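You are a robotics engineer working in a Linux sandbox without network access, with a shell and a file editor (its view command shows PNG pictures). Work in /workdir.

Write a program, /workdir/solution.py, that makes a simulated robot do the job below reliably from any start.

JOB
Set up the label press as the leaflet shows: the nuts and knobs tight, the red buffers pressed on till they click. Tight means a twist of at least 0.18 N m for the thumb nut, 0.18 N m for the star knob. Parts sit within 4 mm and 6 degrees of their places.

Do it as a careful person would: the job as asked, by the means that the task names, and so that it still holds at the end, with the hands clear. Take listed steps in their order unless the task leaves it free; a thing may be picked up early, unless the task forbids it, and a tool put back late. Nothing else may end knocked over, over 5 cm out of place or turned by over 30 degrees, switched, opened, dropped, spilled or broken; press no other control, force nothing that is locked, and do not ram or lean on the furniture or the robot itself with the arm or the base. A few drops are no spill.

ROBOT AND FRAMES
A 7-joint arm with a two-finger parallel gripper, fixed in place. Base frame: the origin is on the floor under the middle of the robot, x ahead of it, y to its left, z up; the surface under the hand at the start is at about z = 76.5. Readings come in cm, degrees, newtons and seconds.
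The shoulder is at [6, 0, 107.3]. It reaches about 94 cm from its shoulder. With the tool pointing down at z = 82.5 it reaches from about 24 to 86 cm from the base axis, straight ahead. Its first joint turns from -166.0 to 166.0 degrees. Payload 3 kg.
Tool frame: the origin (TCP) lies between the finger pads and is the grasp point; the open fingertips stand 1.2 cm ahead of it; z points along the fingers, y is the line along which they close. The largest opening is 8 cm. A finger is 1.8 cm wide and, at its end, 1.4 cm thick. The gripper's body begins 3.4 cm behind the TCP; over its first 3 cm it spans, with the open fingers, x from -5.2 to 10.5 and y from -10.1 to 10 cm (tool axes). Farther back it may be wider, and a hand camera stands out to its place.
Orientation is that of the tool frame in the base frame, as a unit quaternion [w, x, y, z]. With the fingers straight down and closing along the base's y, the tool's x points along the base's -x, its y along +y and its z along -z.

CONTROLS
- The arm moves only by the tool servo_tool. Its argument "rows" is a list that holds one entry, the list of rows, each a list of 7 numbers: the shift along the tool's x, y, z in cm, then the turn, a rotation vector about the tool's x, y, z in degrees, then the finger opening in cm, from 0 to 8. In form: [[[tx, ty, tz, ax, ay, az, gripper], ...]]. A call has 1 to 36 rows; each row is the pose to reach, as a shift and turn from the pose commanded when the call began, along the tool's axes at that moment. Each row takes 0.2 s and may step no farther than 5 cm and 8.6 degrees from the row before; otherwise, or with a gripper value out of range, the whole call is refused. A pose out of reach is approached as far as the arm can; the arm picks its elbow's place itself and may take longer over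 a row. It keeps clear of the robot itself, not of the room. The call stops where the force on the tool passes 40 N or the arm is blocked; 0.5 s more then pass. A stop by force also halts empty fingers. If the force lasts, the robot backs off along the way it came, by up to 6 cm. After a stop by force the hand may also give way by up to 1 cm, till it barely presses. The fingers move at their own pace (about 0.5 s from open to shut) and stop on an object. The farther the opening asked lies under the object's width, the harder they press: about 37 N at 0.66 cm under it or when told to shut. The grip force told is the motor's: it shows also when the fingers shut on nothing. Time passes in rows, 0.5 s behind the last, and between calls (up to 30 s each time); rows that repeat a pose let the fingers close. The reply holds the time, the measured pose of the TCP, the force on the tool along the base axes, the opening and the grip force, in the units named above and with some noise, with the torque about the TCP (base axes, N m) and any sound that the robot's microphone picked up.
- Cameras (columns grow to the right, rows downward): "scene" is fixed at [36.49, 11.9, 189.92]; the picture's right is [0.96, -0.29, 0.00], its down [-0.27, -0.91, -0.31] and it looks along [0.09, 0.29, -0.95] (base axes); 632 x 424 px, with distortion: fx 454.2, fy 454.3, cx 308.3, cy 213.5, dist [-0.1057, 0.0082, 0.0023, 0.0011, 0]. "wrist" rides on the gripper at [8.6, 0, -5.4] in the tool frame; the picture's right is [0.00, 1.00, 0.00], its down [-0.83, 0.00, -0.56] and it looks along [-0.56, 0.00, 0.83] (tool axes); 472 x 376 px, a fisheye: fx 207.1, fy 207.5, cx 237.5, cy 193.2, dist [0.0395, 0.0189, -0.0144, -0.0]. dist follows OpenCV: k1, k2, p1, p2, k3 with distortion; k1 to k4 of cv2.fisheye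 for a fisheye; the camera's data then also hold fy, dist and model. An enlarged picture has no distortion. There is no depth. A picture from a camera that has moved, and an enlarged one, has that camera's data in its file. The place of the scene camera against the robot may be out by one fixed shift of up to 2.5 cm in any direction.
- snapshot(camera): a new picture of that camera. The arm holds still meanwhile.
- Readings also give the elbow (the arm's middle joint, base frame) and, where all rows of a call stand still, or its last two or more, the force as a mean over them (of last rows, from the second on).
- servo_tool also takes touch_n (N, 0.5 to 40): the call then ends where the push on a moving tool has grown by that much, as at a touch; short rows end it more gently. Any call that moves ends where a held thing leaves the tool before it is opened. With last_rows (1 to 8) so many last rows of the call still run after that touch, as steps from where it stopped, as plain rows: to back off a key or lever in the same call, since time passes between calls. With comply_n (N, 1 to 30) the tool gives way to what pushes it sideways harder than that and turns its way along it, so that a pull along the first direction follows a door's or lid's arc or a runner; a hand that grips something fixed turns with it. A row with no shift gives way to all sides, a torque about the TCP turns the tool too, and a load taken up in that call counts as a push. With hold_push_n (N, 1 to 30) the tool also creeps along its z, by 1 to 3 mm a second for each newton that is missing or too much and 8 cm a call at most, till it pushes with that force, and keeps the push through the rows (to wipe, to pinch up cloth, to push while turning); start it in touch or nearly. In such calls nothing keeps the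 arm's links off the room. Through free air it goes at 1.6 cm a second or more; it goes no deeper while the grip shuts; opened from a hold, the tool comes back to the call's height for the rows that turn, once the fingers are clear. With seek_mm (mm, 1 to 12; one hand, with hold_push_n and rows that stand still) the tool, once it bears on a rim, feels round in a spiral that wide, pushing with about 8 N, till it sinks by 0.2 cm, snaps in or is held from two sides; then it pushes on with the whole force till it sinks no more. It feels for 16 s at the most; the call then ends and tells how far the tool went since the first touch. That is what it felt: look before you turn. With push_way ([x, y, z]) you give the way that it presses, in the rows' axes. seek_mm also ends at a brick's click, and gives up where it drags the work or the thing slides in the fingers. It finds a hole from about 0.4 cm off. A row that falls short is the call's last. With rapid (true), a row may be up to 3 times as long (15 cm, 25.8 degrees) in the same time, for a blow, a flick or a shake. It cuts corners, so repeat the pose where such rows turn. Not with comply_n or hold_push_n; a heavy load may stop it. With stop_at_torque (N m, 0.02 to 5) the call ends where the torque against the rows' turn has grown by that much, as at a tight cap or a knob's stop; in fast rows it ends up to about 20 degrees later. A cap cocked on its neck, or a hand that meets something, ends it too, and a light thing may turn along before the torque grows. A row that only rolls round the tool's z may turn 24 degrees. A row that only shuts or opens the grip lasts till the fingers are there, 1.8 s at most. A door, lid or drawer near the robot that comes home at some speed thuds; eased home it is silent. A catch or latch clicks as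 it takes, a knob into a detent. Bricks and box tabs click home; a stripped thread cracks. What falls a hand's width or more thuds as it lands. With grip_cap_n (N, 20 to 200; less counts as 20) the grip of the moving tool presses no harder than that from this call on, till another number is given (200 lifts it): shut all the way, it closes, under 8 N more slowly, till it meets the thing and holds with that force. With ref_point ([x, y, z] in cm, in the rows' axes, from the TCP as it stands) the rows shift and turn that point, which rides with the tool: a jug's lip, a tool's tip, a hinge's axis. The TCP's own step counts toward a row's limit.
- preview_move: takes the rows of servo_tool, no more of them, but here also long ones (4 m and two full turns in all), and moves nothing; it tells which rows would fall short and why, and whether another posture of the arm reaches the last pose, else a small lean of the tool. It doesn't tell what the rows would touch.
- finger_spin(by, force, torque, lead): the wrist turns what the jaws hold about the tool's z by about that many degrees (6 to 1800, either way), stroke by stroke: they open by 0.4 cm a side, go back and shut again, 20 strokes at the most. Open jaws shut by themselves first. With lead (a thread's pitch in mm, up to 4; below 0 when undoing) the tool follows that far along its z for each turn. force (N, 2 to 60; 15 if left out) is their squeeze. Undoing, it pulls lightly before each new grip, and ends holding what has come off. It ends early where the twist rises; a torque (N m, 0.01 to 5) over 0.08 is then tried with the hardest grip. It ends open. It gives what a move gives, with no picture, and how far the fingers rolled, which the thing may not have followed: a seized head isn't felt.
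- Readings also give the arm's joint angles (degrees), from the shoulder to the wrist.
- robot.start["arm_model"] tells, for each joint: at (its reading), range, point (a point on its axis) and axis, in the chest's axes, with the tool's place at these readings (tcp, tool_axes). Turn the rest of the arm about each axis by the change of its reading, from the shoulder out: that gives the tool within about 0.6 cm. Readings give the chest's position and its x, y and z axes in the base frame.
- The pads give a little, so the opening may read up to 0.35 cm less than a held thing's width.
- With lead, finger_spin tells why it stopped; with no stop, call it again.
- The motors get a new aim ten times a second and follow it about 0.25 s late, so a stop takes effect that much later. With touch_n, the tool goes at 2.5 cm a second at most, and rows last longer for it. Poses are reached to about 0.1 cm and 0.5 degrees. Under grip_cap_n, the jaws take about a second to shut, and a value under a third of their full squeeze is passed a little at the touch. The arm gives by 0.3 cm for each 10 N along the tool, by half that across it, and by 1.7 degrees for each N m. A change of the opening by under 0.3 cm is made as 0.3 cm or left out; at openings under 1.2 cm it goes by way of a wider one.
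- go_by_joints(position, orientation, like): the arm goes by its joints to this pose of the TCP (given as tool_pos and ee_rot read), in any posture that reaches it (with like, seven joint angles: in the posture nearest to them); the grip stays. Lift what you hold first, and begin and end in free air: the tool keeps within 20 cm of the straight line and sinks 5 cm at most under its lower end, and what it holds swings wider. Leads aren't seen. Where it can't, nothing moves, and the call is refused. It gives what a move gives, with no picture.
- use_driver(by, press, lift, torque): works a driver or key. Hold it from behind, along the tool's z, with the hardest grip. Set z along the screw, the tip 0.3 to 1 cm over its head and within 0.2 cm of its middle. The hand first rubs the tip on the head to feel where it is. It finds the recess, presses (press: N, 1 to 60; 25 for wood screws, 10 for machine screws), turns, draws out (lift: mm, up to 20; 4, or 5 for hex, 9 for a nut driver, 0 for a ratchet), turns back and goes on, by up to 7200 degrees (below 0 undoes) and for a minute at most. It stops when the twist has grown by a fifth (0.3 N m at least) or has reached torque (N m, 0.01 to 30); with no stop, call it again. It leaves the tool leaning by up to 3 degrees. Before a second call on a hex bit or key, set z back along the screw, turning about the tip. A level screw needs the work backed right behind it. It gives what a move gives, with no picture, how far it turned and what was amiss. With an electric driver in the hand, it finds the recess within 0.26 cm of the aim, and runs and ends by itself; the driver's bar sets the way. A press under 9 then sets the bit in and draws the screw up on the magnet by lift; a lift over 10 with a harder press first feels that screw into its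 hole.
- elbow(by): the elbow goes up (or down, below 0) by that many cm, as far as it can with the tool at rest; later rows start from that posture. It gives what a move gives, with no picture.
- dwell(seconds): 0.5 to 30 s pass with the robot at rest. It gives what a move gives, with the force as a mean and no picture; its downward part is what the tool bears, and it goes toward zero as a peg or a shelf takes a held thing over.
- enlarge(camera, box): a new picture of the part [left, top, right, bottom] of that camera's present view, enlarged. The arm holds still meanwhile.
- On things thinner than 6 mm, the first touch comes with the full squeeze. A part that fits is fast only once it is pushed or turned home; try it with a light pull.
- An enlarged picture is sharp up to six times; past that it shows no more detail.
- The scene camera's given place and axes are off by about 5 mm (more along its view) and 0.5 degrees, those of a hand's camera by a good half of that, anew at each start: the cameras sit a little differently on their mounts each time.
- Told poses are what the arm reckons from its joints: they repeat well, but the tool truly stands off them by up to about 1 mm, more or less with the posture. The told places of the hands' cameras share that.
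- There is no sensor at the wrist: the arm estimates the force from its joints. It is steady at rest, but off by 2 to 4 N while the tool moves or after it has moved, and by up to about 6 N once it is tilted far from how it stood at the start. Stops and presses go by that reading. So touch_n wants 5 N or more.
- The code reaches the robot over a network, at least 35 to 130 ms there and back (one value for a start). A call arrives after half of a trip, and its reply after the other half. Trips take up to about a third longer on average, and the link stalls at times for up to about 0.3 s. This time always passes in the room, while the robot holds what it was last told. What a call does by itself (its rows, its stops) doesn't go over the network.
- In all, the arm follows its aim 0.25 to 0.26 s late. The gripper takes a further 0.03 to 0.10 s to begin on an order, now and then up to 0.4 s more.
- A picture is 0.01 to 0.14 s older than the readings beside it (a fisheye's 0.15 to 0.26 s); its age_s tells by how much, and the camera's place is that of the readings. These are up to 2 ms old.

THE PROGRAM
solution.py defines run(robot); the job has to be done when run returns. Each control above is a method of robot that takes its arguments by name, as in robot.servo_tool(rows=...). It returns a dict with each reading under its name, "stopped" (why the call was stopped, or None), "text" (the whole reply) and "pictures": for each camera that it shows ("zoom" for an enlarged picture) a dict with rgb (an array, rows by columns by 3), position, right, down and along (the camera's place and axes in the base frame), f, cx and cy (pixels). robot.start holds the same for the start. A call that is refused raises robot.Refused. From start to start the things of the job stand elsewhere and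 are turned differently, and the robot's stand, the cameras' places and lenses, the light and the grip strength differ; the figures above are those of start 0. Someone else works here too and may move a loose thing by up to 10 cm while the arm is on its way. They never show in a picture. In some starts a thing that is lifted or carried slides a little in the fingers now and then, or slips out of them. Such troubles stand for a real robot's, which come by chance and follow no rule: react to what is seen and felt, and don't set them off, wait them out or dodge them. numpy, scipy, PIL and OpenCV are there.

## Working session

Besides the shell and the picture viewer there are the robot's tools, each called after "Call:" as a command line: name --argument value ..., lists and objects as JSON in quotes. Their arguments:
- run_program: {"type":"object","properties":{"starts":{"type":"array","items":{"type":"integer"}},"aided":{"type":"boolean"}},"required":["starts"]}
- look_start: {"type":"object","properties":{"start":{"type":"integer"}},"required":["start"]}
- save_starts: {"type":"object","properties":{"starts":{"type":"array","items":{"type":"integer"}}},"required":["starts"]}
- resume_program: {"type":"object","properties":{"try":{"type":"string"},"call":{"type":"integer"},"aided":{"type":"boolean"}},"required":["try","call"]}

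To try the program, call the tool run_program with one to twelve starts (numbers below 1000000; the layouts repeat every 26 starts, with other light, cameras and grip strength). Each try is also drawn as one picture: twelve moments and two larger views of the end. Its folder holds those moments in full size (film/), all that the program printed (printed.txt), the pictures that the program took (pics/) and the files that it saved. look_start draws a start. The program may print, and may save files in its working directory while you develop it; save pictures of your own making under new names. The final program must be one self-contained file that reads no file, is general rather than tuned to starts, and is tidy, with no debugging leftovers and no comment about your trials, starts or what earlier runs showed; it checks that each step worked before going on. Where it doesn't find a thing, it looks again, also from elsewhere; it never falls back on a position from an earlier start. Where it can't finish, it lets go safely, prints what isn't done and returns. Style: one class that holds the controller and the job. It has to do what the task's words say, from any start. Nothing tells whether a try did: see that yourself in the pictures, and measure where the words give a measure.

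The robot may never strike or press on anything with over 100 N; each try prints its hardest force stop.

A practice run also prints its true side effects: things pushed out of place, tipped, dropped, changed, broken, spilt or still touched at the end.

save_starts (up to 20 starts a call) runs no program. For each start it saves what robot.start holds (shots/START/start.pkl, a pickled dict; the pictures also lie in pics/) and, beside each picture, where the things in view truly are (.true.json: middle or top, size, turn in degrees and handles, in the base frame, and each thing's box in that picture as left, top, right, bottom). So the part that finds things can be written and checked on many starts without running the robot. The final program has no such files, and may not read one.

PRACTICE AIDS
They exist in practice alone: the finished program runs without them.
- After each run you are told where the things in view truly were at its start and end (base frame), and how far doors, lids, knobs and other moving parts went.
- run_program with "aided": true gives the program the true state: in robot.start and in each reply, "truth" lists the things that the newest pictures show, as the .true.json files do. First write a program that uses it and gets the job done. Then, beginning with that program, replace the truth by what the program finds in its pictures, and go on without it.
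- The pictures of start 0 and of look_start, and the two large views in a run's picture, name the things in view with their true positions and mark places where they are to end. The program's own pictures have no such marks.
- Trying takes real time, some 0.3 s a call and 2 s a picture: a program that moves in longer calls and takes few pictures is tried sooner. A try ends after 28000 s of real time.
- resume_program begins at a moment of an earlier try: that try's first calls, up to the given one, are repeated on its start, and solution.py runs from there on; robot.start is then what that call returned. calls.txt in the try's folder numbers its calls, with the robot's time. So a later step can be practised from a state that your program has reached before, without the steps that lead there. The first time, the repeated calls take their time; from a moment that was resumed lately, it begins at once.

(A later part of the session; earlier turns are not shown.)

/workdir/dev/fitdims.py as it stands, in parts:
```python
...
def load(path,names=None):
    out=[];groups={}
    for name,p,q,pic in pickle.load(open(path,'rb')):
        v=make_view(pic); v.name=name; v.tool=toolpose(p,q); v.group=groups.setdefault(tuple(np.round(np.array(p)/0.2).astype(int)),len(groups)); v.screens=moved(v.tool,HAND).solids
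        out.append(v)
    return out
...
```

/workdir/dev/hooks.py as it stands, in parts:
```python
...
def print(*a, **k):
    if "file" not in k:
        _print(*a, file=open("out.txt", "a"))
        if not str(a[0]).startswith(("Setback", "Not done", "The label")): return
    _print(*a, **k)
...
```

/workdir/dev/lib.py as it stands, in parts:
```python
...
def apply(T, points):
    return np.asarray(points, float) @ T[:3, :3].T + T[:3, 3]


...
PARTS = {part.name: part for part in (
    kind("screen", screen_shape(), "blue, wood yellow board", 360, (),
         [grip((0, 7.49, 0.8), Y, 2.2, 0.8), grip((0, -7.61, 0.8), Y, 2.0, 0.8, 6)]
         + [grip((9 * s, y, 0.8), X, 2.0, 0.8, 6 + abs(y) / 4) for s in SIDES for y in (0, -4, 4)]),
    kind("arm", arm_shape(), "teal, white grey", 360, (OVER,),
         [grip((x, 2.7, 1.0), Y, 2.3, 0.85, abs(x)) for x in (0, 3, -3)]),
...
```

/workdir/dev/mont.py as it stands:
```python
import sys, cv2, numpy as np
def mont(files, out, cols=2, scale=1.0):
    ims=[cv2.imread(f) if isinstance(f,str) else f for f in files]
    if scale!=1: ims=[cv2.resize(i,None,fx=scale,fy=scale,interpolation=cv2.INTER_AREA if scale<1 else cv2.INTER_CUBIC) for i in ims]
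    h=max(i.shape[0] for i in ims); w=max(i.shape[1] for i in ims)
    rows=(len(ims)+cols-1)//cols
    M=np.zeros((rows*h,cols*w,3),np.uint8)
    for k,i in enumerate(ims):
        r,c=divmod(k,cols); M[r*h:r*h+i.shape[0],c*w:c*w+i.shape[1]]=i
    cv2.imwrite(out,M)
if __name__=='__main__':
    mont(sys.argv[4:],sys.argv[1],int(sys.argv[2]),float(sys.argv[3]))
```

View /tmp/k.png

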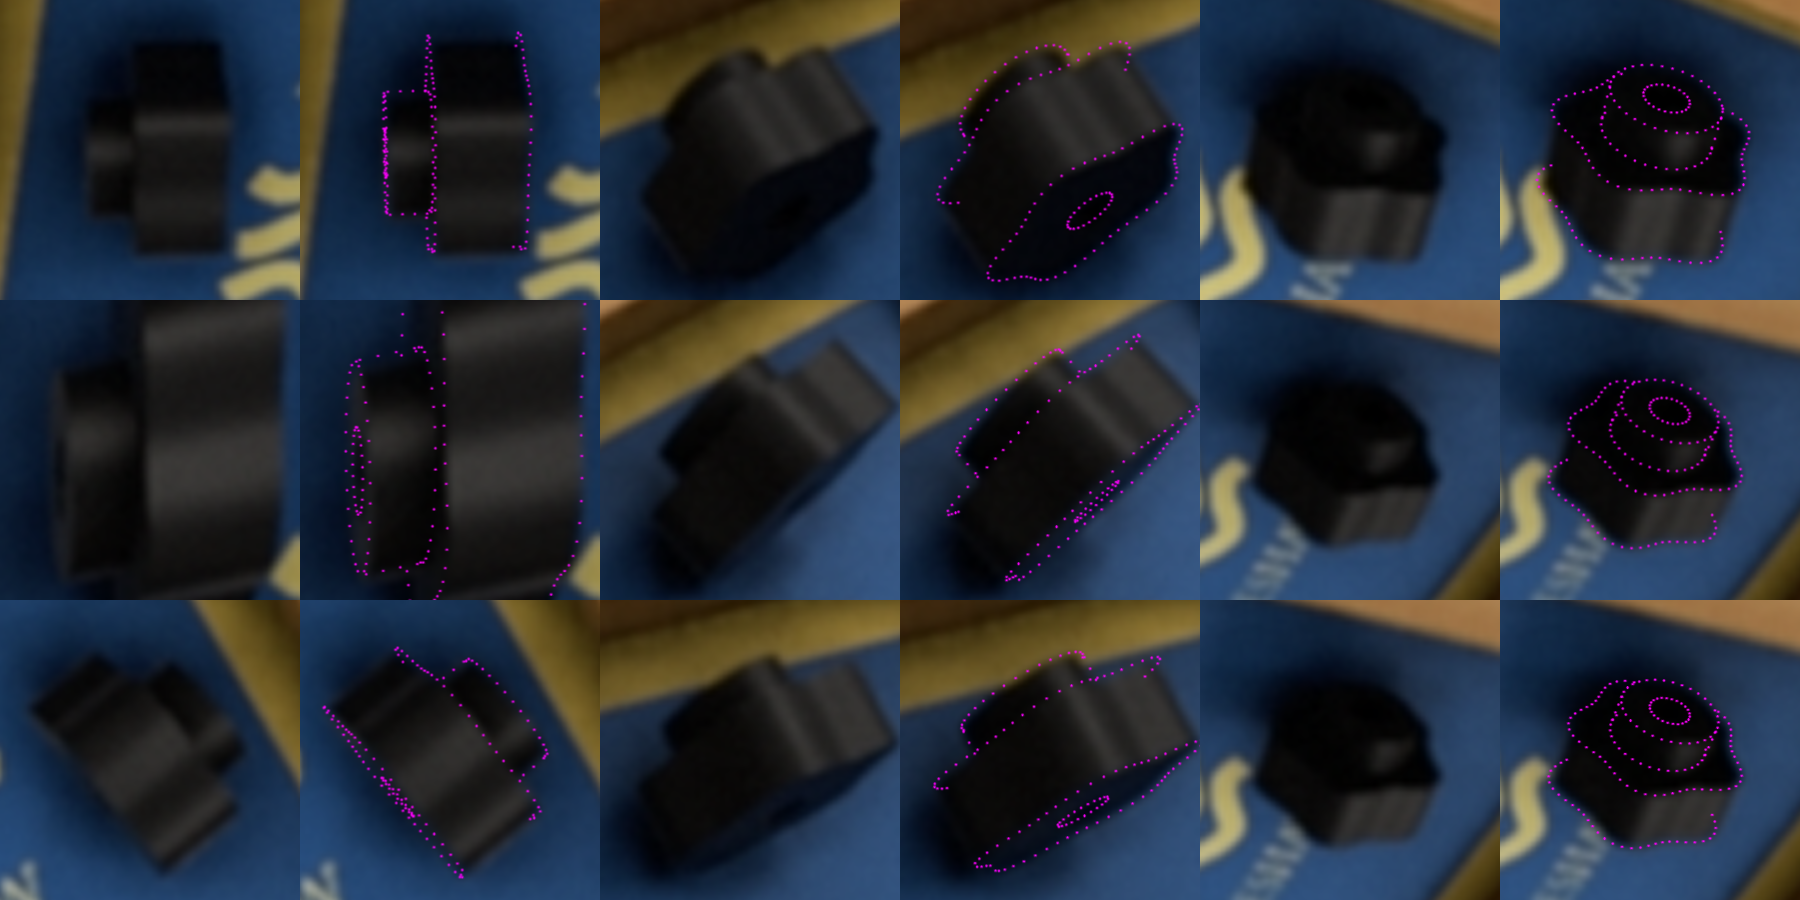

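```bash
cd /workdir; export OMP_NUM_THREADS=1 OPENBLAS_NUM_THREADS=1; cat dev/t16.py | head -40; cat > /tmp/a.py <<'EOF'
import sys,time; sys.path.insert(0,'dev')
from util import *
from lib import *
print(pickle.load(open('runs/027_start131/f817_examine.pkl','rb'))['out'].T.round(2))
import glob
rows=[]
for f in sorted(glob.glob('runs/0*/f*_examine.pkl')):
    if 'start131' in f and '027' in f and int(f.split('/f')[1].split('_')[0])>900: continue
    d=pickle.load(open(f,'rb')); o=d['out']
    p=apply(o.T,PARTS[d['name']].middle)
    tr=[(np.linalg.norm(np.array(t['centre'])-p).round(1),t.get('tilt')) for t in d['truth'] or [] if d['name'] in t['name']]
    print(f[5:],d['name'],'s %.2f m %.2f f %.0f'%(o.support,getattr(o,'merit',-1),o.found),p.round(1),'tilt %.0f'%np.degrees(np.arccos(np.clip(o.T[2,2],-1,1))),min(tr) if tr else None,len(d['hints']))
EOF
python3 /tmp/a.py
```

```text
import sys; sys.path.insert(0,'dev')
from util import *
import lib as S
from lib import shape,drum,loop,disc,rod,holes
name=sys.argv[1]
def knob(p):
    r,a,top,low,h,a2=p
    lob=lambda t: r+a*np.cos(5*t)+a2*np.cos(10*t)
    return shape(drum(0,0,(low,top),1.3),loop(0,0,top,lob),loop(0,0,low,lob),loop(0,0,top,h),loop(0,0,0,0.33),disc((0,low),0.8))
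def pot(p):
    rb,rl,low,top=p
    return shape(rod(0,0,(0,low),rb),loop(0,0,0,rb),disc((low,top),rl))
def nut(p):
    r,top,low,h=p
    return shape(disc((low,top),r),disc((0,low),0.8),holes([(0,0)],top,h),holes([(0,0)],0,0.33))
def buffer(p):
    r,top=p
    return shape(disc((0,top),r),holes([(0,0)],0,0.3))
make,p={'knob':(knob,[1.37,0.133,1.75,0.55,0.33,0]),'pot':(pot,[1.98,2.1,3.2,4.18]),'nut':(nut,[1.25,1.5,0.5,0.33]),'buffer':(buffer,[0.8,1.8])}[name]
D=[]
for kind in ('pick','check_hold'):
  n=0
  for f in sorted(glob.glob(f'runs/024_*/f*_{kind}_{name}.pkl')):
    d=pickle.load(open(f,'rb'))
    if d['out'].support>0.65 and d['out'].T[2,2]>0.99 and n<14 and hash(f)%1==0:
        D.append((kind,loadview(d['views'][0]),d)); n+=1
def score(p):
    it=make(p); out=[]
    for kind,v,d in D:
        if kind=='pick': r=S.fit([v],it,d['T'],(0.2,0.2,0,0,0,3),(0.3,0.2,0.1,0.06),screens=d['k'].get('screens',()))
        else: r=S.fit([v],it,d['T'],(0.3,0.1,0.02,1,1,2),(0.3,0.2,0.12,0.08,0.05),d['tool'][:3,:3])
        e=S.find_edges(v,it,r.T,0.08,v.hand); px=S.project(v,S.apply(r.T,e.points))
        miss=np.abs(((px-e.pixels)*e.across).sum(1)/e.scale)
        out.append((r.support,np.mean(e.strength*np.exp(-(miss/0.03)**2)),r.change[0] if kind!='pick' else np.nan))
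    return np.nanmean(out,0)
best=score(p); print(len(D),p,best.round(3))
for step in (0.04,0.02,0.01):
  for rep in range(2):
    for i in range(len(p)):
        for s in (1,-1):
[[-4.400e-01  3.700e-01 -8.100e-01  3.607e+01]
 [-6.100e-01  5.400e-01  5.800e-01  3.428e+01]
 [ 6.600e-01  7.500e-01 -1.000e-02  7.980e+01]
 [ 0.000e+00  0.000e+00  0.000e+00  1.000e+00]]
019_start27/f098_examine.pkl block s 0.60 m 0.30 f 132 [18.9 38.1 83.7] tilt 154 (np.float64(29.3), 0) 0
019_start27/f1006_examine.pkl block s 0.67 m 0.33 f 72 [45.4 41.4 83.3] tilt 97 (np.float64(5.7), 0) 0
019_start27/f1015_examine.pkl block s 0.39 m 0.20 f 64 [52.8 22.4 79.8] tilt 109 (np.float64(20.8), 0) 0
019_start27/f1026_examine.pkl block s 0.52 m 0.26 f 110 [35.  54.2 84.3] tilt 142 (np.float64(18.2), 0) 0
019_start27/f1064_examine.pkl block s 0.76 m 0.38 f 112 [22.5 36.2 82.5] tilt 125 (np.float64(26.0), 0) 0
019_start27/f1075_examine.pkl block s 0.76 m 0.38 f 26 [58.7 24.1 82. ] tilt 51 (np.float64(21.9), 0) 0
019_start27/f107_examine.pkl block s 0.97 m 0.48 f 17 [60.1 48.1 81.5] tilt 117 (np.float64(14.4), 0) 0
019_start27/f1084_examine.pkl block s 0.54 m 0.27 f 56 [12.4 28.6 83.8] tilt 118 (np.float64(38.1), 0) 0
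019_start27/f1118_examine.pkl block s 0.70 m 0.35 f 62 [43.3 35.5 82.4] tilt 103 (np.float64(9.2), 0) 0
019_start27/f1129_examine.pkl block s 0.54 m 0.27 f 31 [28.  23.6 80.8] tilt 109 (np.float64(27.2), 0) 0
019_start27/f1138_examine.pkl block s 0.56 m 0.28 f 144 [14.1 27.5 80.9] tilt 68 (np.float64(36.6), 0) 0
019_start27/f1165_examine.pkl block s 0.45 m 0.23 f 80 [45.7 41.2 82.8] tilt 99 (np.float64(5.2), 0) 0
019_start27/f116_examine.pkl block s 0.40 m 0.20 f 51 [43.  51.  84.1] tilt 50 (np.float64(11.4), 0) 0
019_start27/f1181_examine.pkl block s 0.45 m 0.22 f 78 [49.2 54.8 83.4] tilt 60 (np.float64(13.6), 0) 0
019_start27/f1190_examine.pkl block s 0.90 m 0.45 f 63 [45.6 25.3 82.5] tilt 148 (np.float64(17.8), 0) 0
019_start27/f1221_examine.pkl block s 0.45 m 0.21 f 47 [46.6 42.9 81.8] tilt 94 (np.float64(3.9), 0) 0
019_start27/f1237_examine.pkl block s 0.36 m 0.18 f 40 [30.2 24.6 82.6] tilt 142 (np.float64(25.1), 0) 0
019_start27/f1246_examine.pkl block s 0.48 m 0.24 f 63 [40.8 52.5 82.9] tilt 100 (np.float64(13.0), 0) 0
019_start27/f1273_examine.pkl block s 0.49 m 0.24 f 65 [45.9 41.4 82. ] tilt 145 (np.float64(4.4), 0) 0
019_start27/f1282_examine.pkl block s 0.71 m 0.36 f 3 [61.3 26.8 83.6] tilt 132 (np.float64(21.4), 0) 0
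019_start27/f1293_examine.pkl block s 0.35 m 0.18 f 77 [13.6 49.4 82.9] tilt 126 (np.float64(34.9), 0) 0
019_start27/f1320_examine.pkl block s 0.92 m 0.46 f 2 [46.  63.7 80.2] tilt 64 (np.float64(21.5), 0) 0
019_start27/f1329_examine.pkl block s 0.76 m 0.38 f 16 [57.1 50.1 82.8] tilt 76 (np.float64(13.3), 0) 0
019_start27/f1340_examine.pkl block s 0.80 m 0.40 f 134 [16.6 23.9 83. ] tilt 114 (np.float64(36.3), 0) 0
019_start27/f1371_examine.pkl block s 0.52 m 0.26 f 39 [47.2 39.8 80.3] tilt 27 (np.float64(3.5), 0) 0
019_start27/f1380_examine.pkl block s 0.87 m 0.43 f 36 [33.1 24.  82.7] tilt 137 (np.float64(23.8), 0) 0
019_start27/f1391_examine.pkl block s 0.82 m 0.41 f 30 [44.7 23.5 81.8] tilt 33 (np.float64(19.4), 0) 0
019_start27/f1418_examine.pkl block s 0.53 m 0.27 f 43 [46.9 42.  82.8] tilt 112 (np.float64(4.8), 0) 0
019_start27/f1427_examine.pkl block s 0.68 m 0.34 f 11 [59.  49.8 81.2] tilt 69 (np.float64(14.2), 0) 0
019_start27/f1438_examine.pkl block s 0.84 m 0.42 f 135 [11.5 22.5 78.9] tilt 156 (np.float64(41.0), 0) 0
019_start27/f1465_examine.pkl block s 0.56 m 0.28 f 75 [45.6 41.3 82.8] tilt 103 (np.float64(5.3), 0) 0
019_start27/f1474_examine.pkl block s 0.43 m 0.21 f 21 [28.7 24.2 82.3] tilt 47 (np.float64(26.5), 0) 0
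019_start27/f1485_examine.pkl block s 0.34 m 0.17 f 122 [14.3 51.  80.5] tilt 127 (np.float64(34.3), 0) 0
019_start27/f1523_examine.pkl block s 0.36 m 0.18 f 17 [46.3 39.6 81.2] tilt 52 (np.float64(4.4), 0) 0
019_start27/f1532_examine.pkl block s 0.75 m 0.37 f 25 [55.  51.7 84.6] tilt 34 (np.float64(13.7), 0) 0
019_start27/f1543_examine.pkl block s 0.56 m 0.28 f 135 [42.7 55.6 78.3] tilt 120 (np.float64(14.0), 0) 0
019_start27/f1570_examine.pkl block s 0.33 m 0.16 f 14 [43.3 38.7 82.7] tilt 150 (np.float64(7.3), 0) 0
019_start27/f1579_examine.pkl block s 0.74 m 0.37 f 14 [56.7 51.4 82.7] tilt 149 (np.float64(13.8), 0) 0
019_start27/f1590_examine.pkl block s 0.39 m 0.20 f 21 [12.8 51.8 80.6] tilt 33 (np.float64(35.9), 0) 0
019_start27/f1617_examine.pkl block s 0.37 m 0.19 f 70 [46.4 62.3 82.8] tilt 92 (np.float64(20.5), 0) 0
019_start27/f1628_examine.pkl block s 0.75 m 0.38 f 35 [29.2 56.3 81.2] tilt 90 (np.float64(23.1), 0) 0
019_start27/f1637_examine.pkl block s 0.71 m 0.35 f 93 [43.  52.5 83.1] tilt 81 (np.float64(12.2), 0) 0
019_start27/f213_examine.pkl block s 0.63 m 0.32 f 139 [21.5 37.1 82.4] tilt 93 (np.float64(26.8), 0) 0
019_start27/f222_examine.pkl block s 0.53 m 0.26 f 18 [57.2 52.  81.4] tilt 32 (np.float64(14.1), 0) 0
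019_start27/f233_examine.pkl block s 0.39 m 0.20 f 51 [41.2 51.2 83.4] tilt 123 (np.float64(12.0), 0) 0
019_start27/f260_examine.pkl block s 1.00 m 0.50 f 1 [42.7 65.9 81.5] tilt 123 (np.float64(24.2), 0) 0
019_start27/f276_examine.pkl block s 0.34 m 0.17 f 64 [38.  56.1 82.1] tilt 89 (np.float64(17.1), 0) 0
019_start27/f285_examine.pkl block s 0.61 m 0.30 f 28 [42.3 19.7 80.7] tilt 162 (np.float64(23.5), 0) 0
019_start27/f312_examine.pkl block s 0.88 m 0.44 f 54 [45.9 62.4 80.8] tilt 42 (np.float64(20.3), 0) 0
019_start27/f321_examine.pkl block s 0.68 m 0.34 f 60 [55.4 23.5 82.2] tilt 96 (np.float64(21.0), 0) 0
019_start27/f332_examine.pkl block s 0.32 m 0.16 f 97 [14.8 50.3 82.1] tilt 133 (np.float64(33.8), 0) 0
019_start27/f363_examine.pkl block s 0.73 m 0.36 f 32 [44.6 64.4 80.6] tilt 56 (np.float64(22.3), 0) 0
019_start27/f379_examine.pkl block s 0.90 m 0.45 f 16 [27.2 26.2 82.2] tilt 127 (np.float64(26.3), 0) 0
019_start27/f388_examine.pkl block s 0.83 m 0.41 f 132 [43.5 53.2 82.6] tilt 119 (np.float64(12.3), 0) 0
019_start27/f453_examine.pkl block s 0.59 m 0.30 f 69 [46.5 40.5 81.6] tilt 174 (np.float64(4.1), 0) 0
019_start27/f462_examine.pkl block s 0.70 m 0.35 f 34 [30.4 23.  82.5] tilt 132 (np.float64(26.2), 0) 0
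019_start27/f473_examine.pkl block s 0.53 m 0.26 f 27 [14.8 47.  83.7] tilt 83 (np.float64(33.4), 0) 0
019_start27/f500_examine.pkl block s 0.63 m 0.32 f 55 [47.1 66.4 83.9] tilt 142 (np.float64(24.7), 0) 0
019_start27/f511_examine.pkl block s 0.66 m 0.33 f 31 [61.5 49.8 82.8] tilt 101 (np.float64(16.7), 0) 0
019_start27/f520_examine.pkl block s 0.79 m 0.39 f 148 [45.9 51.2 81.8] tilt 110 (np.float64(9.7), 0) 0
019_start27/f547_examine.pkl block s 0.44 m 0.22 f 92 [45.5 41.7 82.6] tilt 94 (np.float64(5.0), 0) 0
019_start27/f556_examine.pkl block s 0.87 m 0.43 f 15 [62.7 40.9 83.9] tilt 84 (np.float64(16.5), 0) 0
019_start27/f567_examine.pkl block s 0.50 m 0.25 f 118 [44.4 30.4 84.8] tilt 58 (np.float64(14.1), 0) 0
019_start27/f598_examine.pkl block s 0.63 m 0.31 f 102 [15.7 37.7 79.2] tilt 85 (np.float64(32.1), 0) 0
019_start27/f614_examine.pkl block s 0.81 m 0.41 f 4 [60.9 49.5 81.8] tilt 108 (np.float64(15.7), 0) 0
019_start27/f623_examine.pkl block s 0.57 m 0.28 f 21 [27.3 20.2 85.6] tilt 109 (np.float64(30.9), 0) 0
019_start27/f657_examine.pkl block s 0.45 m 0.23 f 57 [46.  41.9 83.1] tilt 101 (np.float64(5.3), 0) 0
019_start27/f673_examine.pkl block s 0.87 m 0.44 f 16 [61.1 50.1 81. ] tilt 78 (np.float64(16.0), 0) 0
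019_start27/f682_examine.pkl block s 0.47 m 0.23 f 131 [13.7 44.9 83.5] tilt 113 (np.float64(34.2), 0) 0
019_start27/f709_examine.pkl block s 0.69 m 0.34 f 32 [41.2 36.5 84.1] tilt 95 (np.float64(10.5), 0) 0
019_start27/f718_examine.pkl block s 0.66 m 0.33 f 132 [30.6 53.5 83. ] tilt 148 (np.float64(20.7), 0) 0
019_start27/f729_examine.pkl block s 0.52 m 0.26 f 65 [42.8 53.  82.9] tilt 76 (np.float64(12.5), 0) 0
019_start27/f760_examine.pkl block s 0.66 m 0.33 f 3 [39.2 67.3 82.9] tilt 69 (np.float64(26.7), 0) 0
019_start27/f769_examine.pkl block s 0.58 m 0.29 f 4 [58.5 51.  81.4] tilt 158 (np.float64(14.5), 0) 0
019_start27/f780_examine.pkl block s 0.78 m 0.39 f 15 [13.  47.4 83.8] tilt 93 (np.float64(35.2), 0) 0
019_start27/f807_examine.pkl block s 0.36 m 0.17 f 65 [39.3 67.5 83.9] tilt 118 (np.float64(27.0), 0) 0
019_start27/f818_examine.pkl block s 0.90 m 0.45 f 44 [55.9 22.6 82.8] tilt 59 (np.float64(22.1), 0) 0
019_start27/f827_examine.pkl block s 0.58 m 0.29 f 137 [14.5 25.9 83. ] tilt 88 (np.float64(37.2), 0) 0
019_start27/f861_examine.pkl block s 0.50 m 0.25 f 92 [45.4 41.3 82.5] tilt 66 (np.float64(5.1), 0) 0
019_start27/f872_examine.pkl block s 0.66 m 0.33 f 143 [30.6 27.9 82.6] tilt 140 (np.float64(22.6), 0) 0
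019_start27/f881_examine.pkl block s 0.48 m 0.24 f 136 [13.5 53.  80.8] tilt 34 (np.float64(35.6), 0) 0
019_start27/f912_examine.pkl block s 0.48 m 0.24 f 109 [45.6 41.5 82. ] tilt 146 (np.float64(4.5), 0) 0
019_start27/f921_examine.pkl block s 0.64 m 0.32 f 124 [29.9 25.7 81.7] tilt 136 (np.float64(24.4), 0) 0
019_start27/f932_examine.pkl block s 0.62 m 0.30 f 64 [40.4 21.9 81.4] tilt 64 (np.float64(21.9), 0) 0
019_start27/f959_examine.pkl block s 0.64 m 0.32 f 2 [43.5 36.6 83. ] tilt 134 (np.float64(8.6), 0) 0
019_start27/f968_examine.pkl block s 0.77 m 0.38 f 5 [59.  47.6 82.9] tilt 129 (np.float64(13.6), 0) 0
019_start27/f979_examine.pkl block s 0.53 m 0.26 f 43 [14.2 47.3 82.9] tilt 64 (np.float64(34.0), 0) 0
019_start31/f327_examine.pkl strap s 0.42 m 0.29 f 262 [59.1 23.2 78.6] tilt 170 (np.float64(0.2), 0) 0
019_start31/f354_examine.pkl strap s 0.53 m 0.29 f 169 [58.5 58.7 78.5] tilt 57 (np.float64(35.5), 0) 0
019_start31/f363_examine.pkl strap s 0.94 m 0.67 f 554 [59.  23.3 78.6] tilt 180 (np.float64(0.2), 0) 0
019_start31/f372_examine.pkl strap s 0.98 m 0.76 f 549 [59.  23.3 78.5] tilt 179 (np.float64(0.1), 0) 1
019_start33/f133_examine.pkl strap s 0.96 m 0.75 f 620 [46.3 36.9 80.1] tilt 180 (np.float64(0.1), 0) 0
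019_start33/f142_examine.pkl strap s 0.96 m 0.78 f 625 [46.3 36.9 80. ] tilt 0 (np.float64(0.2), 0) 1
019_start35/f097_examine.pkl block s 0.87 m 0.63 f 559 [21.4 59.5 77.1] tilt 90 (np.float64(0.1), 90) 0
019_start35/f109_examine.pkl block s 0.92 m 0.77 f 673 [21.3 59.6 77.1] tilt 89 (np.float64(0.1), 90) 1
019_start36/f070_examine.pkl block s 0.97 m 0.84 f 513 [47.5 42.5 78. ] tilt 0 (np.float64(0.1), 0) 1
019_start52/f204_examine.pkl strap s 0.86 m 0.85 f 499 [56.2 41.4 77. ] tilt 0 (np.float64(0.1), 0) 1
019_start52/f317_examine.pkl nut s 0.73 m 0.73 f 259 [40.5 35.  77.3] tilt 4 (np.float64(0.1), 0) 1
019_start61/f168_examine.pkl strap s 0.92 m 0.65 f 590 [36.  49.6 79.6] tilt 165 (np.float64(0.1), 15) 0
019_start61/f177_examine.pkl strap s 0.98 m 0.70 f 616 [35.9 49.5 79.6] tilt 165 (np.float64(0.1), 15) 1
019_start64/f192_examine.pkl strap s 0.98 m 0.96 f 514 [62.2 35.3 76.9] tilt 180 (np.float64(0.2), 0) 1
019_start67/f158_examine.pkl strap s 0.92 m 0.92 f 558 [53.2 33.2 77. ] tilt 0 (np.float64(0.1), 0) 1
019_start67/f221_examine.pkl strap s 0.87 m 0.86 f 566 [31.4 55.2 77. ] tilt 0 (np.float64(0.1), 0) 1
021_start27/f1023_examine.pkl buffer s 0.38 m 0.20 f 29 [21.6 39.6 83.1] tilt 72 (np.float64(15.8), 0) 0
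021_start27/f1032_examine.pkl buffer s 0.63 m 0.34 f 67 [31.8 29.9 81.2] tilt 47 (np.float64(3.9), 0) 0
021_start27/f1043_examine.pkl buffer s 0.72 m 0.38 f 55 [14.2 29.8 82.1] tilt 48 (np.float64(18.6), 0) 0
021_start27/f1073_examine.pkl buffer s 0.76 m 0.41 f 36 [43.1 63.7 81.6] tilt 15 (np.float64(36.3), 0) 0
021_start27/f1082_examine.pkl buffer s 0.39 m 0.21 f 51 [32.3 30.4 79.9] tilt 47 (np.float64(2.7), 0) 0
021_start27/f1093_examine.pkl buffer s 0.59 m 0.31 f 60 [23.  22.9 82.6] tilt 49 (np.float64(12.3), 0) 0
021_start27/f1120_examine.pkl buffer s 0.88 m 0.46 f 55 [45.9 57.8 81.6] tilt 57 (np.float64(31.9), 0) 0
021_start27/f1129_examine.pkl buffer s 0.49 m 0.27 f 63 [31.6 29.8 79.6] tilt 45 (np.float64(2.3), 0) 0
021_start27/f1138_examine.pkl buffer s 0.75 m 0.36 f 68 [16.7 25.2 79.6] tilt 115 (np.float64(16.2), 0) 0
021_start27/f1170_examine.pkl buffer s 0.93 m 0.49 f 17 [39.8 64.6 82.1] tilt 13 (np.float64(36.4), 0) 0
021_start27/f1179_examine.pkl buffer s 0.49 m 0.24 f 70 [32.6 31.  79.3] tilt 3 (np.float64(2.6), 0) 0
021_start27/f1190_examine.pkl buffer s 0.86 m 0.43 f 11 [41.1 22.8 80.5] tilt 94 (np.float64(11.5), 0) 0
021_start27/f1203_examine.pkl buffer s 0.46 m 0.25 f 61 [18.9 44.6 83.2] tilt 33 (np.float64(21.1), 0) 0
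021_start27/f1230_examine.pkl buffer s 0.30 m 0.16 f 37 [17.3 45.  78.8] tilt 78 (np.float64(21.7), 0) 0
021_start27/f1239_examine.pkl buffer s 0.39 m 0.19 f 35 [31.9 30.7 81.7] tilt 101 (np.float64(4.5), 0) 0
021_start27/f1250_examine.pkl buffer s 0.60 m 0.29 f 56 [15.8 27.3 79.9] tilt 112 (np.float64(16.7), 0) 0
021_start27/f1280_examine.pkl buffer s 0.93 m 0.47 f 19 [40.6 65.2 80.6] tilt 78 (np.float64(37.0), 0) 0
021_start27/f1289_examine.pkl buffer s 0.39 m 0.22 f 52 [32.7 31.1 80. ] tilt 22 (np.float64(3.2), 0) 0
021_start27/f1300_examine.pkl buffer s 1.00 m 0.52 f 5 [39.  24.2 82.3] tilt 46 (np.float64(9.8), 0) 0
021_start27/f1315_examine.pkl buffer s 0.30 m 0.18 f 45 [29.9 38.8 83.8] tilt 28 (np.float64(11.7), 0) 0
021_start27/f133_examine.pkl strap s 0.97 m 1.00 f 528 [53.9 37.2 77. ] tilt 1 (np.float64(0.1), 0) 1
021_start27/f1345_examine.pkl buffer s 0.71 m 0.36 f 64 [45.7 62.5 80.9] tilt 93 (np.float64(36.0), 0) 0
021_start27/f1354_examine.pkl buffer s 0.62 m 0.34 f 67 [31.8 29.9 81.3] tilt 47 (np.float64(3.9), 0) 0
< truncated lines 171-435 >
...23.5 79.2] tilt 94 None 0
021_start64/f2073_examine.pkl knob s 0.17 m 0.18 f 44 [31.5 22.7 77.5] tilt 55 None 0
021_start64/f2104_examine.pkl knob s 0.84 m 0.42 f 113 [52.4 58.6 83.7] tilt 88 None 0
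021_start64/f2113_examine.pkl knob s 0.47 m 0.24 f 198 [46.3 46.5 80.9] tilt 103 None 0
021_start64/f2122_examine.pkl knob s 0.33 m 0.32 f 113 [30.9 23.5 79.2] tilt 94 None 0
021_start64/f2157_examine.pkl knob s 0.64 m 0.33 f 190 [51.2 62.7 79.6] tilt 56 None 0
021_start64/f2166_examine.pkl knob s 0.46 m 0.28 f 183 [46.5 45.  82.6] tilt 79 None 0
021_start64/f2175_examine.pkl knob s 0.33 m 0.30 f 114 [30.9 23.6 79.1] tilt 94 None 0
021_start64/f2207_examine.pkl knob s 0.46 m 0.24 f 148 [55.2 38.6 79.3] tilt 75 None 0
021_start64/f2216_examine.pkl knob s 0.57 m 0.30 f 92 [46.  47.9 81.5] tilt 34 None 0
021_start64/f2225_examine.pkl knob s 0.32 m 0.30 f 110 [31.  23.4 79.2] tilt 94 None 0
021_start64/f2254_examine.pkl knob s 0.59 m 0.32 f 66 [57.2 60.8 81.5] tilt 3 None 0
021_start64/f2263_examine.pkl knob s 0.48 m 0.27 f 205 [46.3 46.7 81.2] tilt 103 None 0
021_start64/f2272_examine.pkl knob s 0.33 m 0.31 f 113 [31.1 23.3 79.1] tilt 94 None 0
021_start64/f2285_examine.pkl knob s 0.25 m 0.25 f 74 [31.7 22.3 78.2] tilt 65 None 0
021_start64/f2314_examine.pkl knob s 0.79 m 0.37 f 128 [50.1 62.4 81.9] tilt 140 None 0
021_start64/f2323_examine.pkl knob s 0.46 m 0.26 f 198 [46.3 46.6 81. ] tilt 103 None 0
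021_start64/f2332_examine.pkl knob s 0.34 m 0.32 f 117 [31.1 23.3 79. ] tilt 94 None 0
021_start64/f2367_examine.pkl knob s 0.53 m 0.29 f 95 [50.2 62.4 81.3] tilt 26 None 0
021_start64/f2376_examine.pkl knob s 0.48 m 0.26 f 173 [45.8 46.9 79.9] tilt 105 None 0
021_start64/f2385_examine.pkl knob s 0.33 m 0.30 f 112 [31.  23.5 79. ] tilt 94 None 0
021_start64/f2416_examine.pkl knob s 0.62 m 0.33 f 190 [51.8 63.3 78.3] tilt 56 None 0
021_start64/f2425_examine.pkl knob s 0.39 m 0.25 f 114 [45.6 47.2 80.6] tilt 36 None 0
021_start64/f2434_examine.pkl knob s 0.32 m 0.30 f 111 [31.  23.5 79.1] tilt 94 None 0
021_start64/f2463_examine.pkl knob s 0.84 m 0.40 f 120 [29.8 33.9 78.9] tilt 138 None 0
021_start64/f2472_examine.pkl knob s 0.45 m 0.25 f 190 [46.7 46.4 81.5] tilt 103 None 0
021_start64/f2481_examine.pkl knob s 0.32 m 0.30 f 111 [30.9 23.5 79.1] tilt 94 None 0
021_start64/f546_examine.pkl knob s 0.84 m 0.87 f 287 [56.9 28.8 79. ] tilt 2 None 0
021_start64/f561_examine.pkl knob s 0.89 m 0.92 f 311 [56.9 28.9 79. ] tilt 0 None 1
021_start64/f600_examine.pkl knob s 0.41 m 0.43 f 158 [68.5  7.  75.9] tilt 54 None 0
021_start64/f627_examine.pkl knob s 0.52 m 0.28 f 179 [40.3 35.  83. ] tilt 50 None 0
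021_start64/f636_examine.pkl knob s 0.37 m 0.21 f 108 [45.6 47.  80.9] tilt 65 None 0
021_start64/f645_examine.pkl knob s 0.30 m 0.28 f 102 [30.6 23.8 78.4] tilt 94 None 0
021_start64/f667_examine.pkl knob s 0.60 m 0.62 f 222 [70.5  6.3 75.7] tilt 39 None 0
021_start64/f694_examine.pkl knob s 0.50 m 0.26 f 143 [51.5 38.9 83.3] tilt 79 None 0
021_start64/f703_examine.pkl knob s 0.29 m 0.18 f 94 [54.8 38.3 80.1] tilt 60 None 0
021_start64/f712_examine.pkl knob s 0.32 m 0.31 f 109 [30.8 23.6 78.7] tilt 94 None 0
021_start64/f728_examine.pkl knob s 0.42 m 0.45 f 148 [68.4  7.  75.6] tilt 15 None 0
021_start64/f760_examine.pkl knob s 0.29 m 0.19 f 59 [54.7 38.4 79.8] tilt 51 None 0
021_start64/f769_examine.pkl knob s 0.41 m 0.23 f 135 [46.6 45.1 83.2] tilt 78 None 0
021_start64/f778_examine.pkl knob s 0.33 m 0.31 f 113 [31.1 23.4 79. ] tilt 94 None 0
021_start64/f793_examine.pkl knob s 0.13 m 0.16 f 35 [30.9 22.3 77.5] tilt 22 None 0
021_start64/f824_examine.pkl knob s 1.00 m 0.49 f 20 [52.4 35.7 83.1] tilt 111 None 0
021_start64/f833_examine.pkl knob s 0.49 m 0.27 f 178 [45.9 46.9 80. ] tilt 105 None 0
021_start64/f842_examine.pkl knob s 0.33 m 0.31 f 112 [30.9 23.5 79. ] tilt 94 None 0
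021_start64/f877_examine.pkl knob s 0.73 m 0.36 f 39 [54.3 60.5 81.7] tilt 94 None 0
021_start64/f886_examine.pkl knob s 0.43 m 0.25 f 185 [46.3 45.3 82.8] tilt 78 None 0
021_start64/f895_examine.pkl knob s 0.33 m 0.31 f 112 [30.9 23.5 79. ] tilt 94 None 0
021_start64/f927_examine.pkl knob s 0.32 m 0.19 f 64 [45.3 47.9 79.3] tilt 55 None 0
021_start64/f936_examine.pkl knob s 0.31 m 0.18 f 81 [45.6 46.6 81.5] tilt 78 None 0
021_start64/f945_examine.pkl knob s 0.32 m 0.31 f 111 [31.  23.4 79.1] tilt 94 None 0
021_start64/f974_examine.pkl knob s 0.75 m 0.40 f 106 [57.6 55.2 81.8] tilt 35 None 0
021_start64/f983_examine.pkl knob s 0.47 m 0.28 f 208 [46.5 45.  82.7] tilt 80 None 0
021_start64/f992_examine.pkl knob s 0.34 m 0.30 f 114 [31.2 23.4 79.3] tilt 94 None 0
021_start67/f155_examine.pkl strap s 0.95 m 0.97 f 601 [45.9 41.2 81. ] tilt 19 (np.float64(0.2), 19) 0
021_start67/f164_examine.pkl strap s 0.95 m 0.98 f 647 [45.9 41.2 81. ] tilt 19 (np.float64(0.2), 19) 1
021_start67/f470_examine.pkl peg s 0.88 m 0.91 f 291 [32.  38.  80.8] tilt 1 (np.float64(0.2), 0) 0
021_start67/f481_examine.pkl peg s 0.90 m 0.93 f 286 [32.  38.  80.8] tilt 0 (np.float64(0.2), 0) 1
021_start67/f611_examine.pkl clamp s 0.08 m 0.10 f 53 [ 19.  113.2  88. ] tilt 57 (np.float64(75.1), 0) 0
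021_start67/f639_examine.pkl clamp s 0.89 m 0.92 f 587 [40.9 41.6 82. ] tilt 1 (np.float64(0.1), 0) 0
021_start67/f655_examine.pkl clamp s 0.66 m 0.66 f 423 [41.2 41.9 81.6] tilt 85 (np.float64(0.5), 0) 0
021_start67/f677_examine.pkl clamp s 0.56 m 0.55 f 358 [41.2 41.9 81.9] tilt 103 (np.float64(0.3), 0) 0
021_start67/f692_examine.pkl clamp s 0.90 m 0.93 f 592 [40.9 41.6 82.1] tilt 4 (np.float64(0.2), 0) 1
021_start67/f913_examine.pkl squeegee s 0.95 m 0.96 f 257 [84.1 38.5 76.8] tilt 1 (np.float64(0.4), 0) 1
022_start33/f861_examine.pkl nut s 0.72 m 0.68 f 392 [42.1 50.4 75.2] tilt 173 (np.float64(0.2), 180) 1
022_start33/f877_examine.pkl nut s 0.71 m 0.64 f 386 [42.2 50.3 75.2] tilt 174 (np.float64(0.1), 180) 1
022_start33/f895_examine.pkl nut s 0.71 m 0.68 f 386 [42.1 50.4 75.2] tilt 172 (np.float64(0.2), 180) 1
022_start33/f911_examine.pkl nut s 0.72 m 0.66 f 389 [42.2 50.3 75.2] tilt 173 (np.float64(0.1), 180) 1
022_start33/f927_examine.pkl nut s 0.73 m 0.70 f 397 [42.2 50.3 75.2] tilt 172 (np.float64(0.1), 180) 1
022_start33/f945_examine.pkl nut s 0.71 m 0.61 f 385 [42.2 50.3 75.2] tilt 169 (np.float64(0.1), 180) 1
023_start33/f861_examine.pkl nut s 0.70 m 0.67 f 378 [42.2 50.3 75.2] tilt 176 (np.float64(0.1), 180) 1
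023_start33/f888_examine.pkl nut s 0.68 m 0.65 f 368 [21.5 56.5 75.3] tilt 173 (np.float64(0.1), 180) 1
024_start81/f361_examine.pkl platen s 0.91 m 0.94 f 723 [54.  28.5 76.4] tilt 12 (np.float64(0.1), 11) 1
024_start84/f601_examine.pkl knob s 0.84 m 0.87 f 289 [43.1 11.3 75.4] tilt 1 None 1
024_start92/f573_examine.pkl knob s 0.67 m 0.70 f 230 [29.9 20.8 75.5] tilt 2 None 1
024_start93/f435_examine.pkl peg s 0.80 m 0.80 f 306 [26.5 41.3 77.2] tilt 90 (np.float64(0.1), 90) 1
024_start93/f753_examine.pkl squeegee s 0.92 m 0.90 f 240 [84.1 38.5 76.9] tilt 1 (np.float64(0.3), 0) 1
025_start78/f826_examine.pkl squeegee s 0.87 m 0.87 f 524 [57.7 21.3 78.4] tilt 90 (np.float64(0.2), 90) 0
025_start78/f858_examine.pkl squeegee s 0.87 m 0.82 f 398 [57.7 21.3 77.2] tilt 2 (np.float64(0.1), 0) 1
026_start106/f067_examine.pkl block s 0.94 m 0.97 f 569 [85.7 27.2 75.9] tilt 1 (np.float64(0.2), 0) 1
026_start106/f419_examine.pkl platen s 0.96 m 0.99 f 728 [47.  28.8 77.8] tilt 12 (np.float64(0.1), 12) 1
026_start106/f590_examine.pkl screen s 0.44 m 0.34 f 265 [35.3 38.  79.8] tilt 176 (np.float64(5.2), 5) 1
026_start106/f617_examine.pkl screen s 0.30 m 0.29 f 510 [35.6 41.9 81. ] tilt 9 (np.float64(1.3), 5) 0
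026_start106/f626_examine.pkl screen s 0.22 m 0.16 f 193 [39.8 39.4 90.6] tilt 83 (np.float64(10.0), 5) 0
026_start106/f637_examine.pkl screen s 0.22 m 0.16 f 194 [34.2 42.7 91.3] tilt 57 (np.float64(9.4), 5) 0
026_start106/f667_examine.pkl screen s 0.99 m 0.91 f 1640 [35.9 42.5 81.9] tilt 5 (np.float64(0.2), 5) 1
026_start106/f898_examine.pkl pot s 0.59 m 0.62 f 215 [35.9 46.4 78.2] tilt 10 (np.float64(0.4), 180) 1
026_start107/f522_examine.pkl screen s 0.89 m 0.86 f 1524 [24.  68.8 76.4] tilt 6 (np.float64(0.2), 6) 1
026_start107/f775_examine.pkl pot s 0.91 m 0.91 f 334 [21.7 50.4 78.5] tilt 0 (np.float64(0.2), 0) 0
026_start109/f347_examine.pkl platen s 0.96 m 0.99 f 754 [62.5 18.  77.2] tilt 19 (np.float64(0.1), 19) 1
026_start113/f120_examine.pkl arm s 0.83 m 0.86 f 1192 [39.3 46.7 79.5] tilt 0 (np.float64(0.1), 0) 1
026_start113/f558_examine.pkl clamp s 0.80 m 0.83 f 432 [37.7 45.1 80.4] tilt 0 (np.float64(0.2), 0) 0
026_start113/f749_examine.pkl pot s 0.47 m 0.31 f 244 [36.1 38.  82.9] tilt 134 (np.float64(2.7), 0) 0
026_start113/f779_examine.pkl pot s 0.23 m 0.17 f 117 [31.1 44.  80.3] tilt 61 (np.float64(9.1), 0) 0
026_start113/f788_examine.pkl pot s 0.86 m 0.64 f 352 [37.  37.3 80.4] tilt 3 (np.float64(0.2), 0) 0
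026_start113/f799_examine.pkl pot s 0.73 m 0.55 f 360 [36.9 37.2 80.4] tilt 1 (np.float64(0.2), 0) 1
026_start116/f723_examine.pkl pot s 0.94 m 0.85 f 326 [32.4 46.7 78.5] tilt 3 (np.float64(0.2), 0) 0
026_start117/f102_examine.pkl block s 0.93 m 0.91 f 571 [35.  25.  77.6] tilt 89 (np.float64(0.0), 90) 1
026_start117/f827_examine.pkl squeegee s 0.74 m 0.74 f 456 [59.3 24.1 75.3] tilt 91 (np.float64(0.1), 90) 1
026_start118/f116_examine.pkl arm s 0.79 m 0.82 f 1160 [46.4 39.5 79.5] tilt 0 (np.float64(0.2), 0) 1
026_start118/f604_examine.pkl knob s 0.26 m 0.15 f 99 [46.7 37.2 83.1] tilt 94 (np.float64(24.7), 0) 0
026_start118/f613_examine.pkl knob s 0.35 m 0.26 f 137 [47.2 36.1 83.7] tilt 43 (np.float64(24.5), 0) 0
026_start118/f622_examine.pkl knob s 0.26 m 0.28 f 96 [29.4 21.1 80.8] tilt 47 (np.float64(5.4), 0) 0
026_start118/f636_examine.pkl knob s 0.68 m 0.71 f 238 [29.8 20.9 75.4] tilt 1 None 1
026_start118/f802_examine.pkl squeegee s 0.74 m 0.74 f 450 [62.7 11.8 78.4] tilt 90 (np.float64(0.1), 90) 0
026_start119/f755_examine.pkl squeegee s 0.91 m 0.92 f 237 [84.3 38.5 76.8] tilt 2 (np.float64(0.4), 0) 1
027_start131/f177_examine.pkl arm s 0.74 m 0.77 f 1275 [24.8 53.6 78.9] tilt 8 (np.float64(0.2), 9) 1
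027_start131/f718_examine.pkl knob s 0.41 m 0.38 f 150 [35.2 35.4 80.4] tilt 53 None 0
027_start131/f751_examine.pkl knob s 0.34 m 0.23 f 139 [40.4 43.  83.4] tilt 57 None 0
027_start131/f762_examine.pkl knob s 0.44 m 0.41 f 171 [35.5 35.1 80.4] tilt 70 None 0
027_start131/f775_examine.pkl knob s 0.29 m 0.29 f 121 [16.2 30.6 75.6] tilt 95 None 0
027_start131/f808_examine.pkl knob s 0.36 m 0.24 f 98 [40.5 43.1 83.4] tilt 6 None 0
027_start131/f817_examine.pkl knob s 0.59 m 0.49 f 250 [35.3 34.8 79.8] tilt 91 None 0
027_start131/f828_examine.pkl knob s 0.29 m 0.29 f 115 [17.  29.9 75.7] tilt 95 None 0
027_start131/f855_examine.pkl knob s 0.34 m 0.24 f 78 [40.5 43.  83.4] tilt 6 None 0
027_start131/f864_examine.pkl knob s 0.59 m 0.45 f 242 [35.3 34.8 79.8] tilt 92 None 0
027_start131/f875_examine.pkl knob s 0.28 m 0.28 f 115 [17.  29.9 75.7] tilt 95 None 0
027_start131/f888_examine.pkl knob s 0.36 m 0.33 f 150 [34.8 35.1 79.9] tilt 60 None 0
027_start133/f116_examine.pkl arm s 0.81 m 0.84 f 1347 [25.7 54.  78.9] tilt 8 (np.float64(0.1), 8) 1
027_start134/f073_examine.pkl block s 0.81 m 0.70 f 676 [52.7 28.1 78. ] tilt 0 (np.float64(0.2), 0) 1
027_start134/f785_examine.pkl squeegee s 0.80 m 0.83 f 404 [62.9 42.3 77.3] tilt 1 (np.float64(0.2), 0) 1
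027_start135/f365_examine.pkl platen s 0.98 m 1.01 f 744 [47.7 33.9 78. ] tilt 15 (np.float64(0.2), 15) 1
027_start135/f378_examine.pkl platen s 0.97 m 1.00 f 735 [47.8 33.9 78. ] tilt 15 (np.float64(0.2), 15) 1
027_start135/f394_examine.pkl platen s 0.96 m 0.99 f 729 [43.  36.9 78.2] tilt 10 (np.float64(0.2), 9) 1
027_start135/f580_examine.pkl screen s 0.97 m 0.90 f 1609 [33.  45.1 78.7] tilt 20 (np.float64(0.1), 20) 1
027_start135/f879_examine.pkl squeegee s 0.76 m 0.77 f 377 [67.3 38.6 77.1] tilt 1 (np.float64(0.1), 0) 1
027_start137/f071_examine.pkl block s 0.95 m 0.82 f 533 [48.3 31.7 77.6] tilt 90 (np.float64(0.1), 90) 1
027_start137/f087_examine.pkl block s 0.95 m 0.86 f 520 [50.8 31.7 77.5] tilt 89 (np.float64(0.2), 90) 1
027_start138/f218_examine.pkl nut s 0.34 m 0.14 f 46 [72.4 17.4 81.5] tilt 22 (np.float64(18.2), 0) 0
027_start138/f252_examine.pkl nut s 0.32 m 0.18 f 93 [55.5 47.9 84.1] tilt 89 (np.float64(36.0), 0) 0
027_start138/f261_examine.pkl nut s 0.53 m 0.29 f 110 [68.2 43.6 76.7] tilt 37 (np.float64(39.3), 0) 0
027_start138/f272_examine.pkl nut s 0.87 m 0.84 f 298 [33.5 20.6 75.3] tilt 5 (np.float64(0.1), 0) 0
027_start139/f188_examine.pkl strap s 0.94 m 0.97 f 599 [36.1 50.1 79.7] tilt 18 (np.float64(0.2), 18) 0
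027_start139/f435_examine.pkl buffer s 0.65 m 0.68 f 127 [18.5 41.8 77.3] tilt 16 (np.float64(0.2), 90) 1
027_start139/f451_examine.pkl buffer s 0.84 m 0.80 f 205 [18.5 41.9 77.2] tilt 90 (np.float64(0.2), 90) 1
027_start139/f678_examine.pkl screen s 0.23 m 0.22 f 367 [30.1 41.7 81.4] tilt 25 (np.float64(0.9), 19) 0
027_start139/f707_examine.pkl screen s 0.31 m 0.24 f 191 [29.7 44.3 80.2] tilt 167 (np.float64(2.9), 19) 0
027_start139/f718_examine.pkl screen s 0.22 m 0.21 f 370 [34.7 38.4 81.3] tilt 13 (np.float64(5.1), 19) 0
027_start139/f727_examine.pkl screen s 0.34 m 0.32 f 565 [30.3 41.7 82.2] tilt 26 (np.float64(1.2), 19) 0
027_start139/f742_examine.pkl screen s 0.34 m 0.31 f 559 [30.2 41.1 82.3] tilt 30 (np.float64(1.5), 19) 1
027_start139/f772_examine.pkl screen s 0.40 m 0.32 f 245 [30.1 40.3 81.2] tilt 161 (np.float64(1.7), 19) 0
027_start139/f781_examine.pkl screen s 0.26 m 0.25 f 432 [36.2 37.5 80.6] tilt 16 (np.float64(6.9), 19) 0
027_start139/f792_examine.pkl screen s 0.37 m 0.35 f 659 [31.5 41.  81.6] tilt 18 (np.float64(1.1), 19) 0
027_start139/f804_examine.pkl screen s 0.31 m 0.30 f 524 [30.3 41.8 81.4] tilt 15 (np.float64(0.6), 19) 1
027_start139/f820_examine.pkl screen s 0.14 m 0.15 f 214 [28.7 45.  79.9] tilt 9 (np.float64(4.1), 19) 0
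027_start139/f855_examine.pkl screen s 0.23 m 0.24 f 379 [29.6 42.5 80.6] tilt 17 (np.float64(1.6), 19) 1
027_start139/f885_examine.pkl screen s 0.51 m 0.46 f 810 [31.3 42.5 81.6] tilt 19 (np.float64(0.9), 19) 0
027_start139/f894_examine.pkl screen s 0.22 m 0.22 f 353 [32.7 37.8 82.4] tilt 32 (np.float64(4.6), 19) 0
027_start139/f905_examine.pkl screen s 0.34 m 0.33 f 591 [30.6 41.7 80.4] tilt 16 (np.float64(0.9), 19) 0
027_start139/f920_examine.pkl screen s 0.47 m 0.43 f 794 [29.8 40.7 80.7] tilt 19 (np.float64(1.6), 19) 0
027_start139/f947_examine.pkl screen s 0.34 m 0.32 f 590 [28.7 43.1 81.1] tilt 18 (np.float64(2.6), 19) 0
027_start139/f958_examine.pkl screen s 0.21 m 0.21 f 350 [34.4 38.2 81.8] tilt 18 (np.float64(5.1), 19) 0
027_start139/f967_examine.pkl screen s 0.85 m 0.81 f 1513 [30.7 41.7 81.2] tilt 19 (np.float64(0.2), 19) 0
027_start141/f192_examine.pkl strap s 0.95 m 0.98 f 649 [56.9 27.6 76.2] tilt 22 (np.float64(0.2), 21) 1
027_start141/f795_examine.pkl pot s 0.87 m 0.88 f 423 [51.3 34.  79.6] tilt 63 (np.float64(0.1), 63) 1
```

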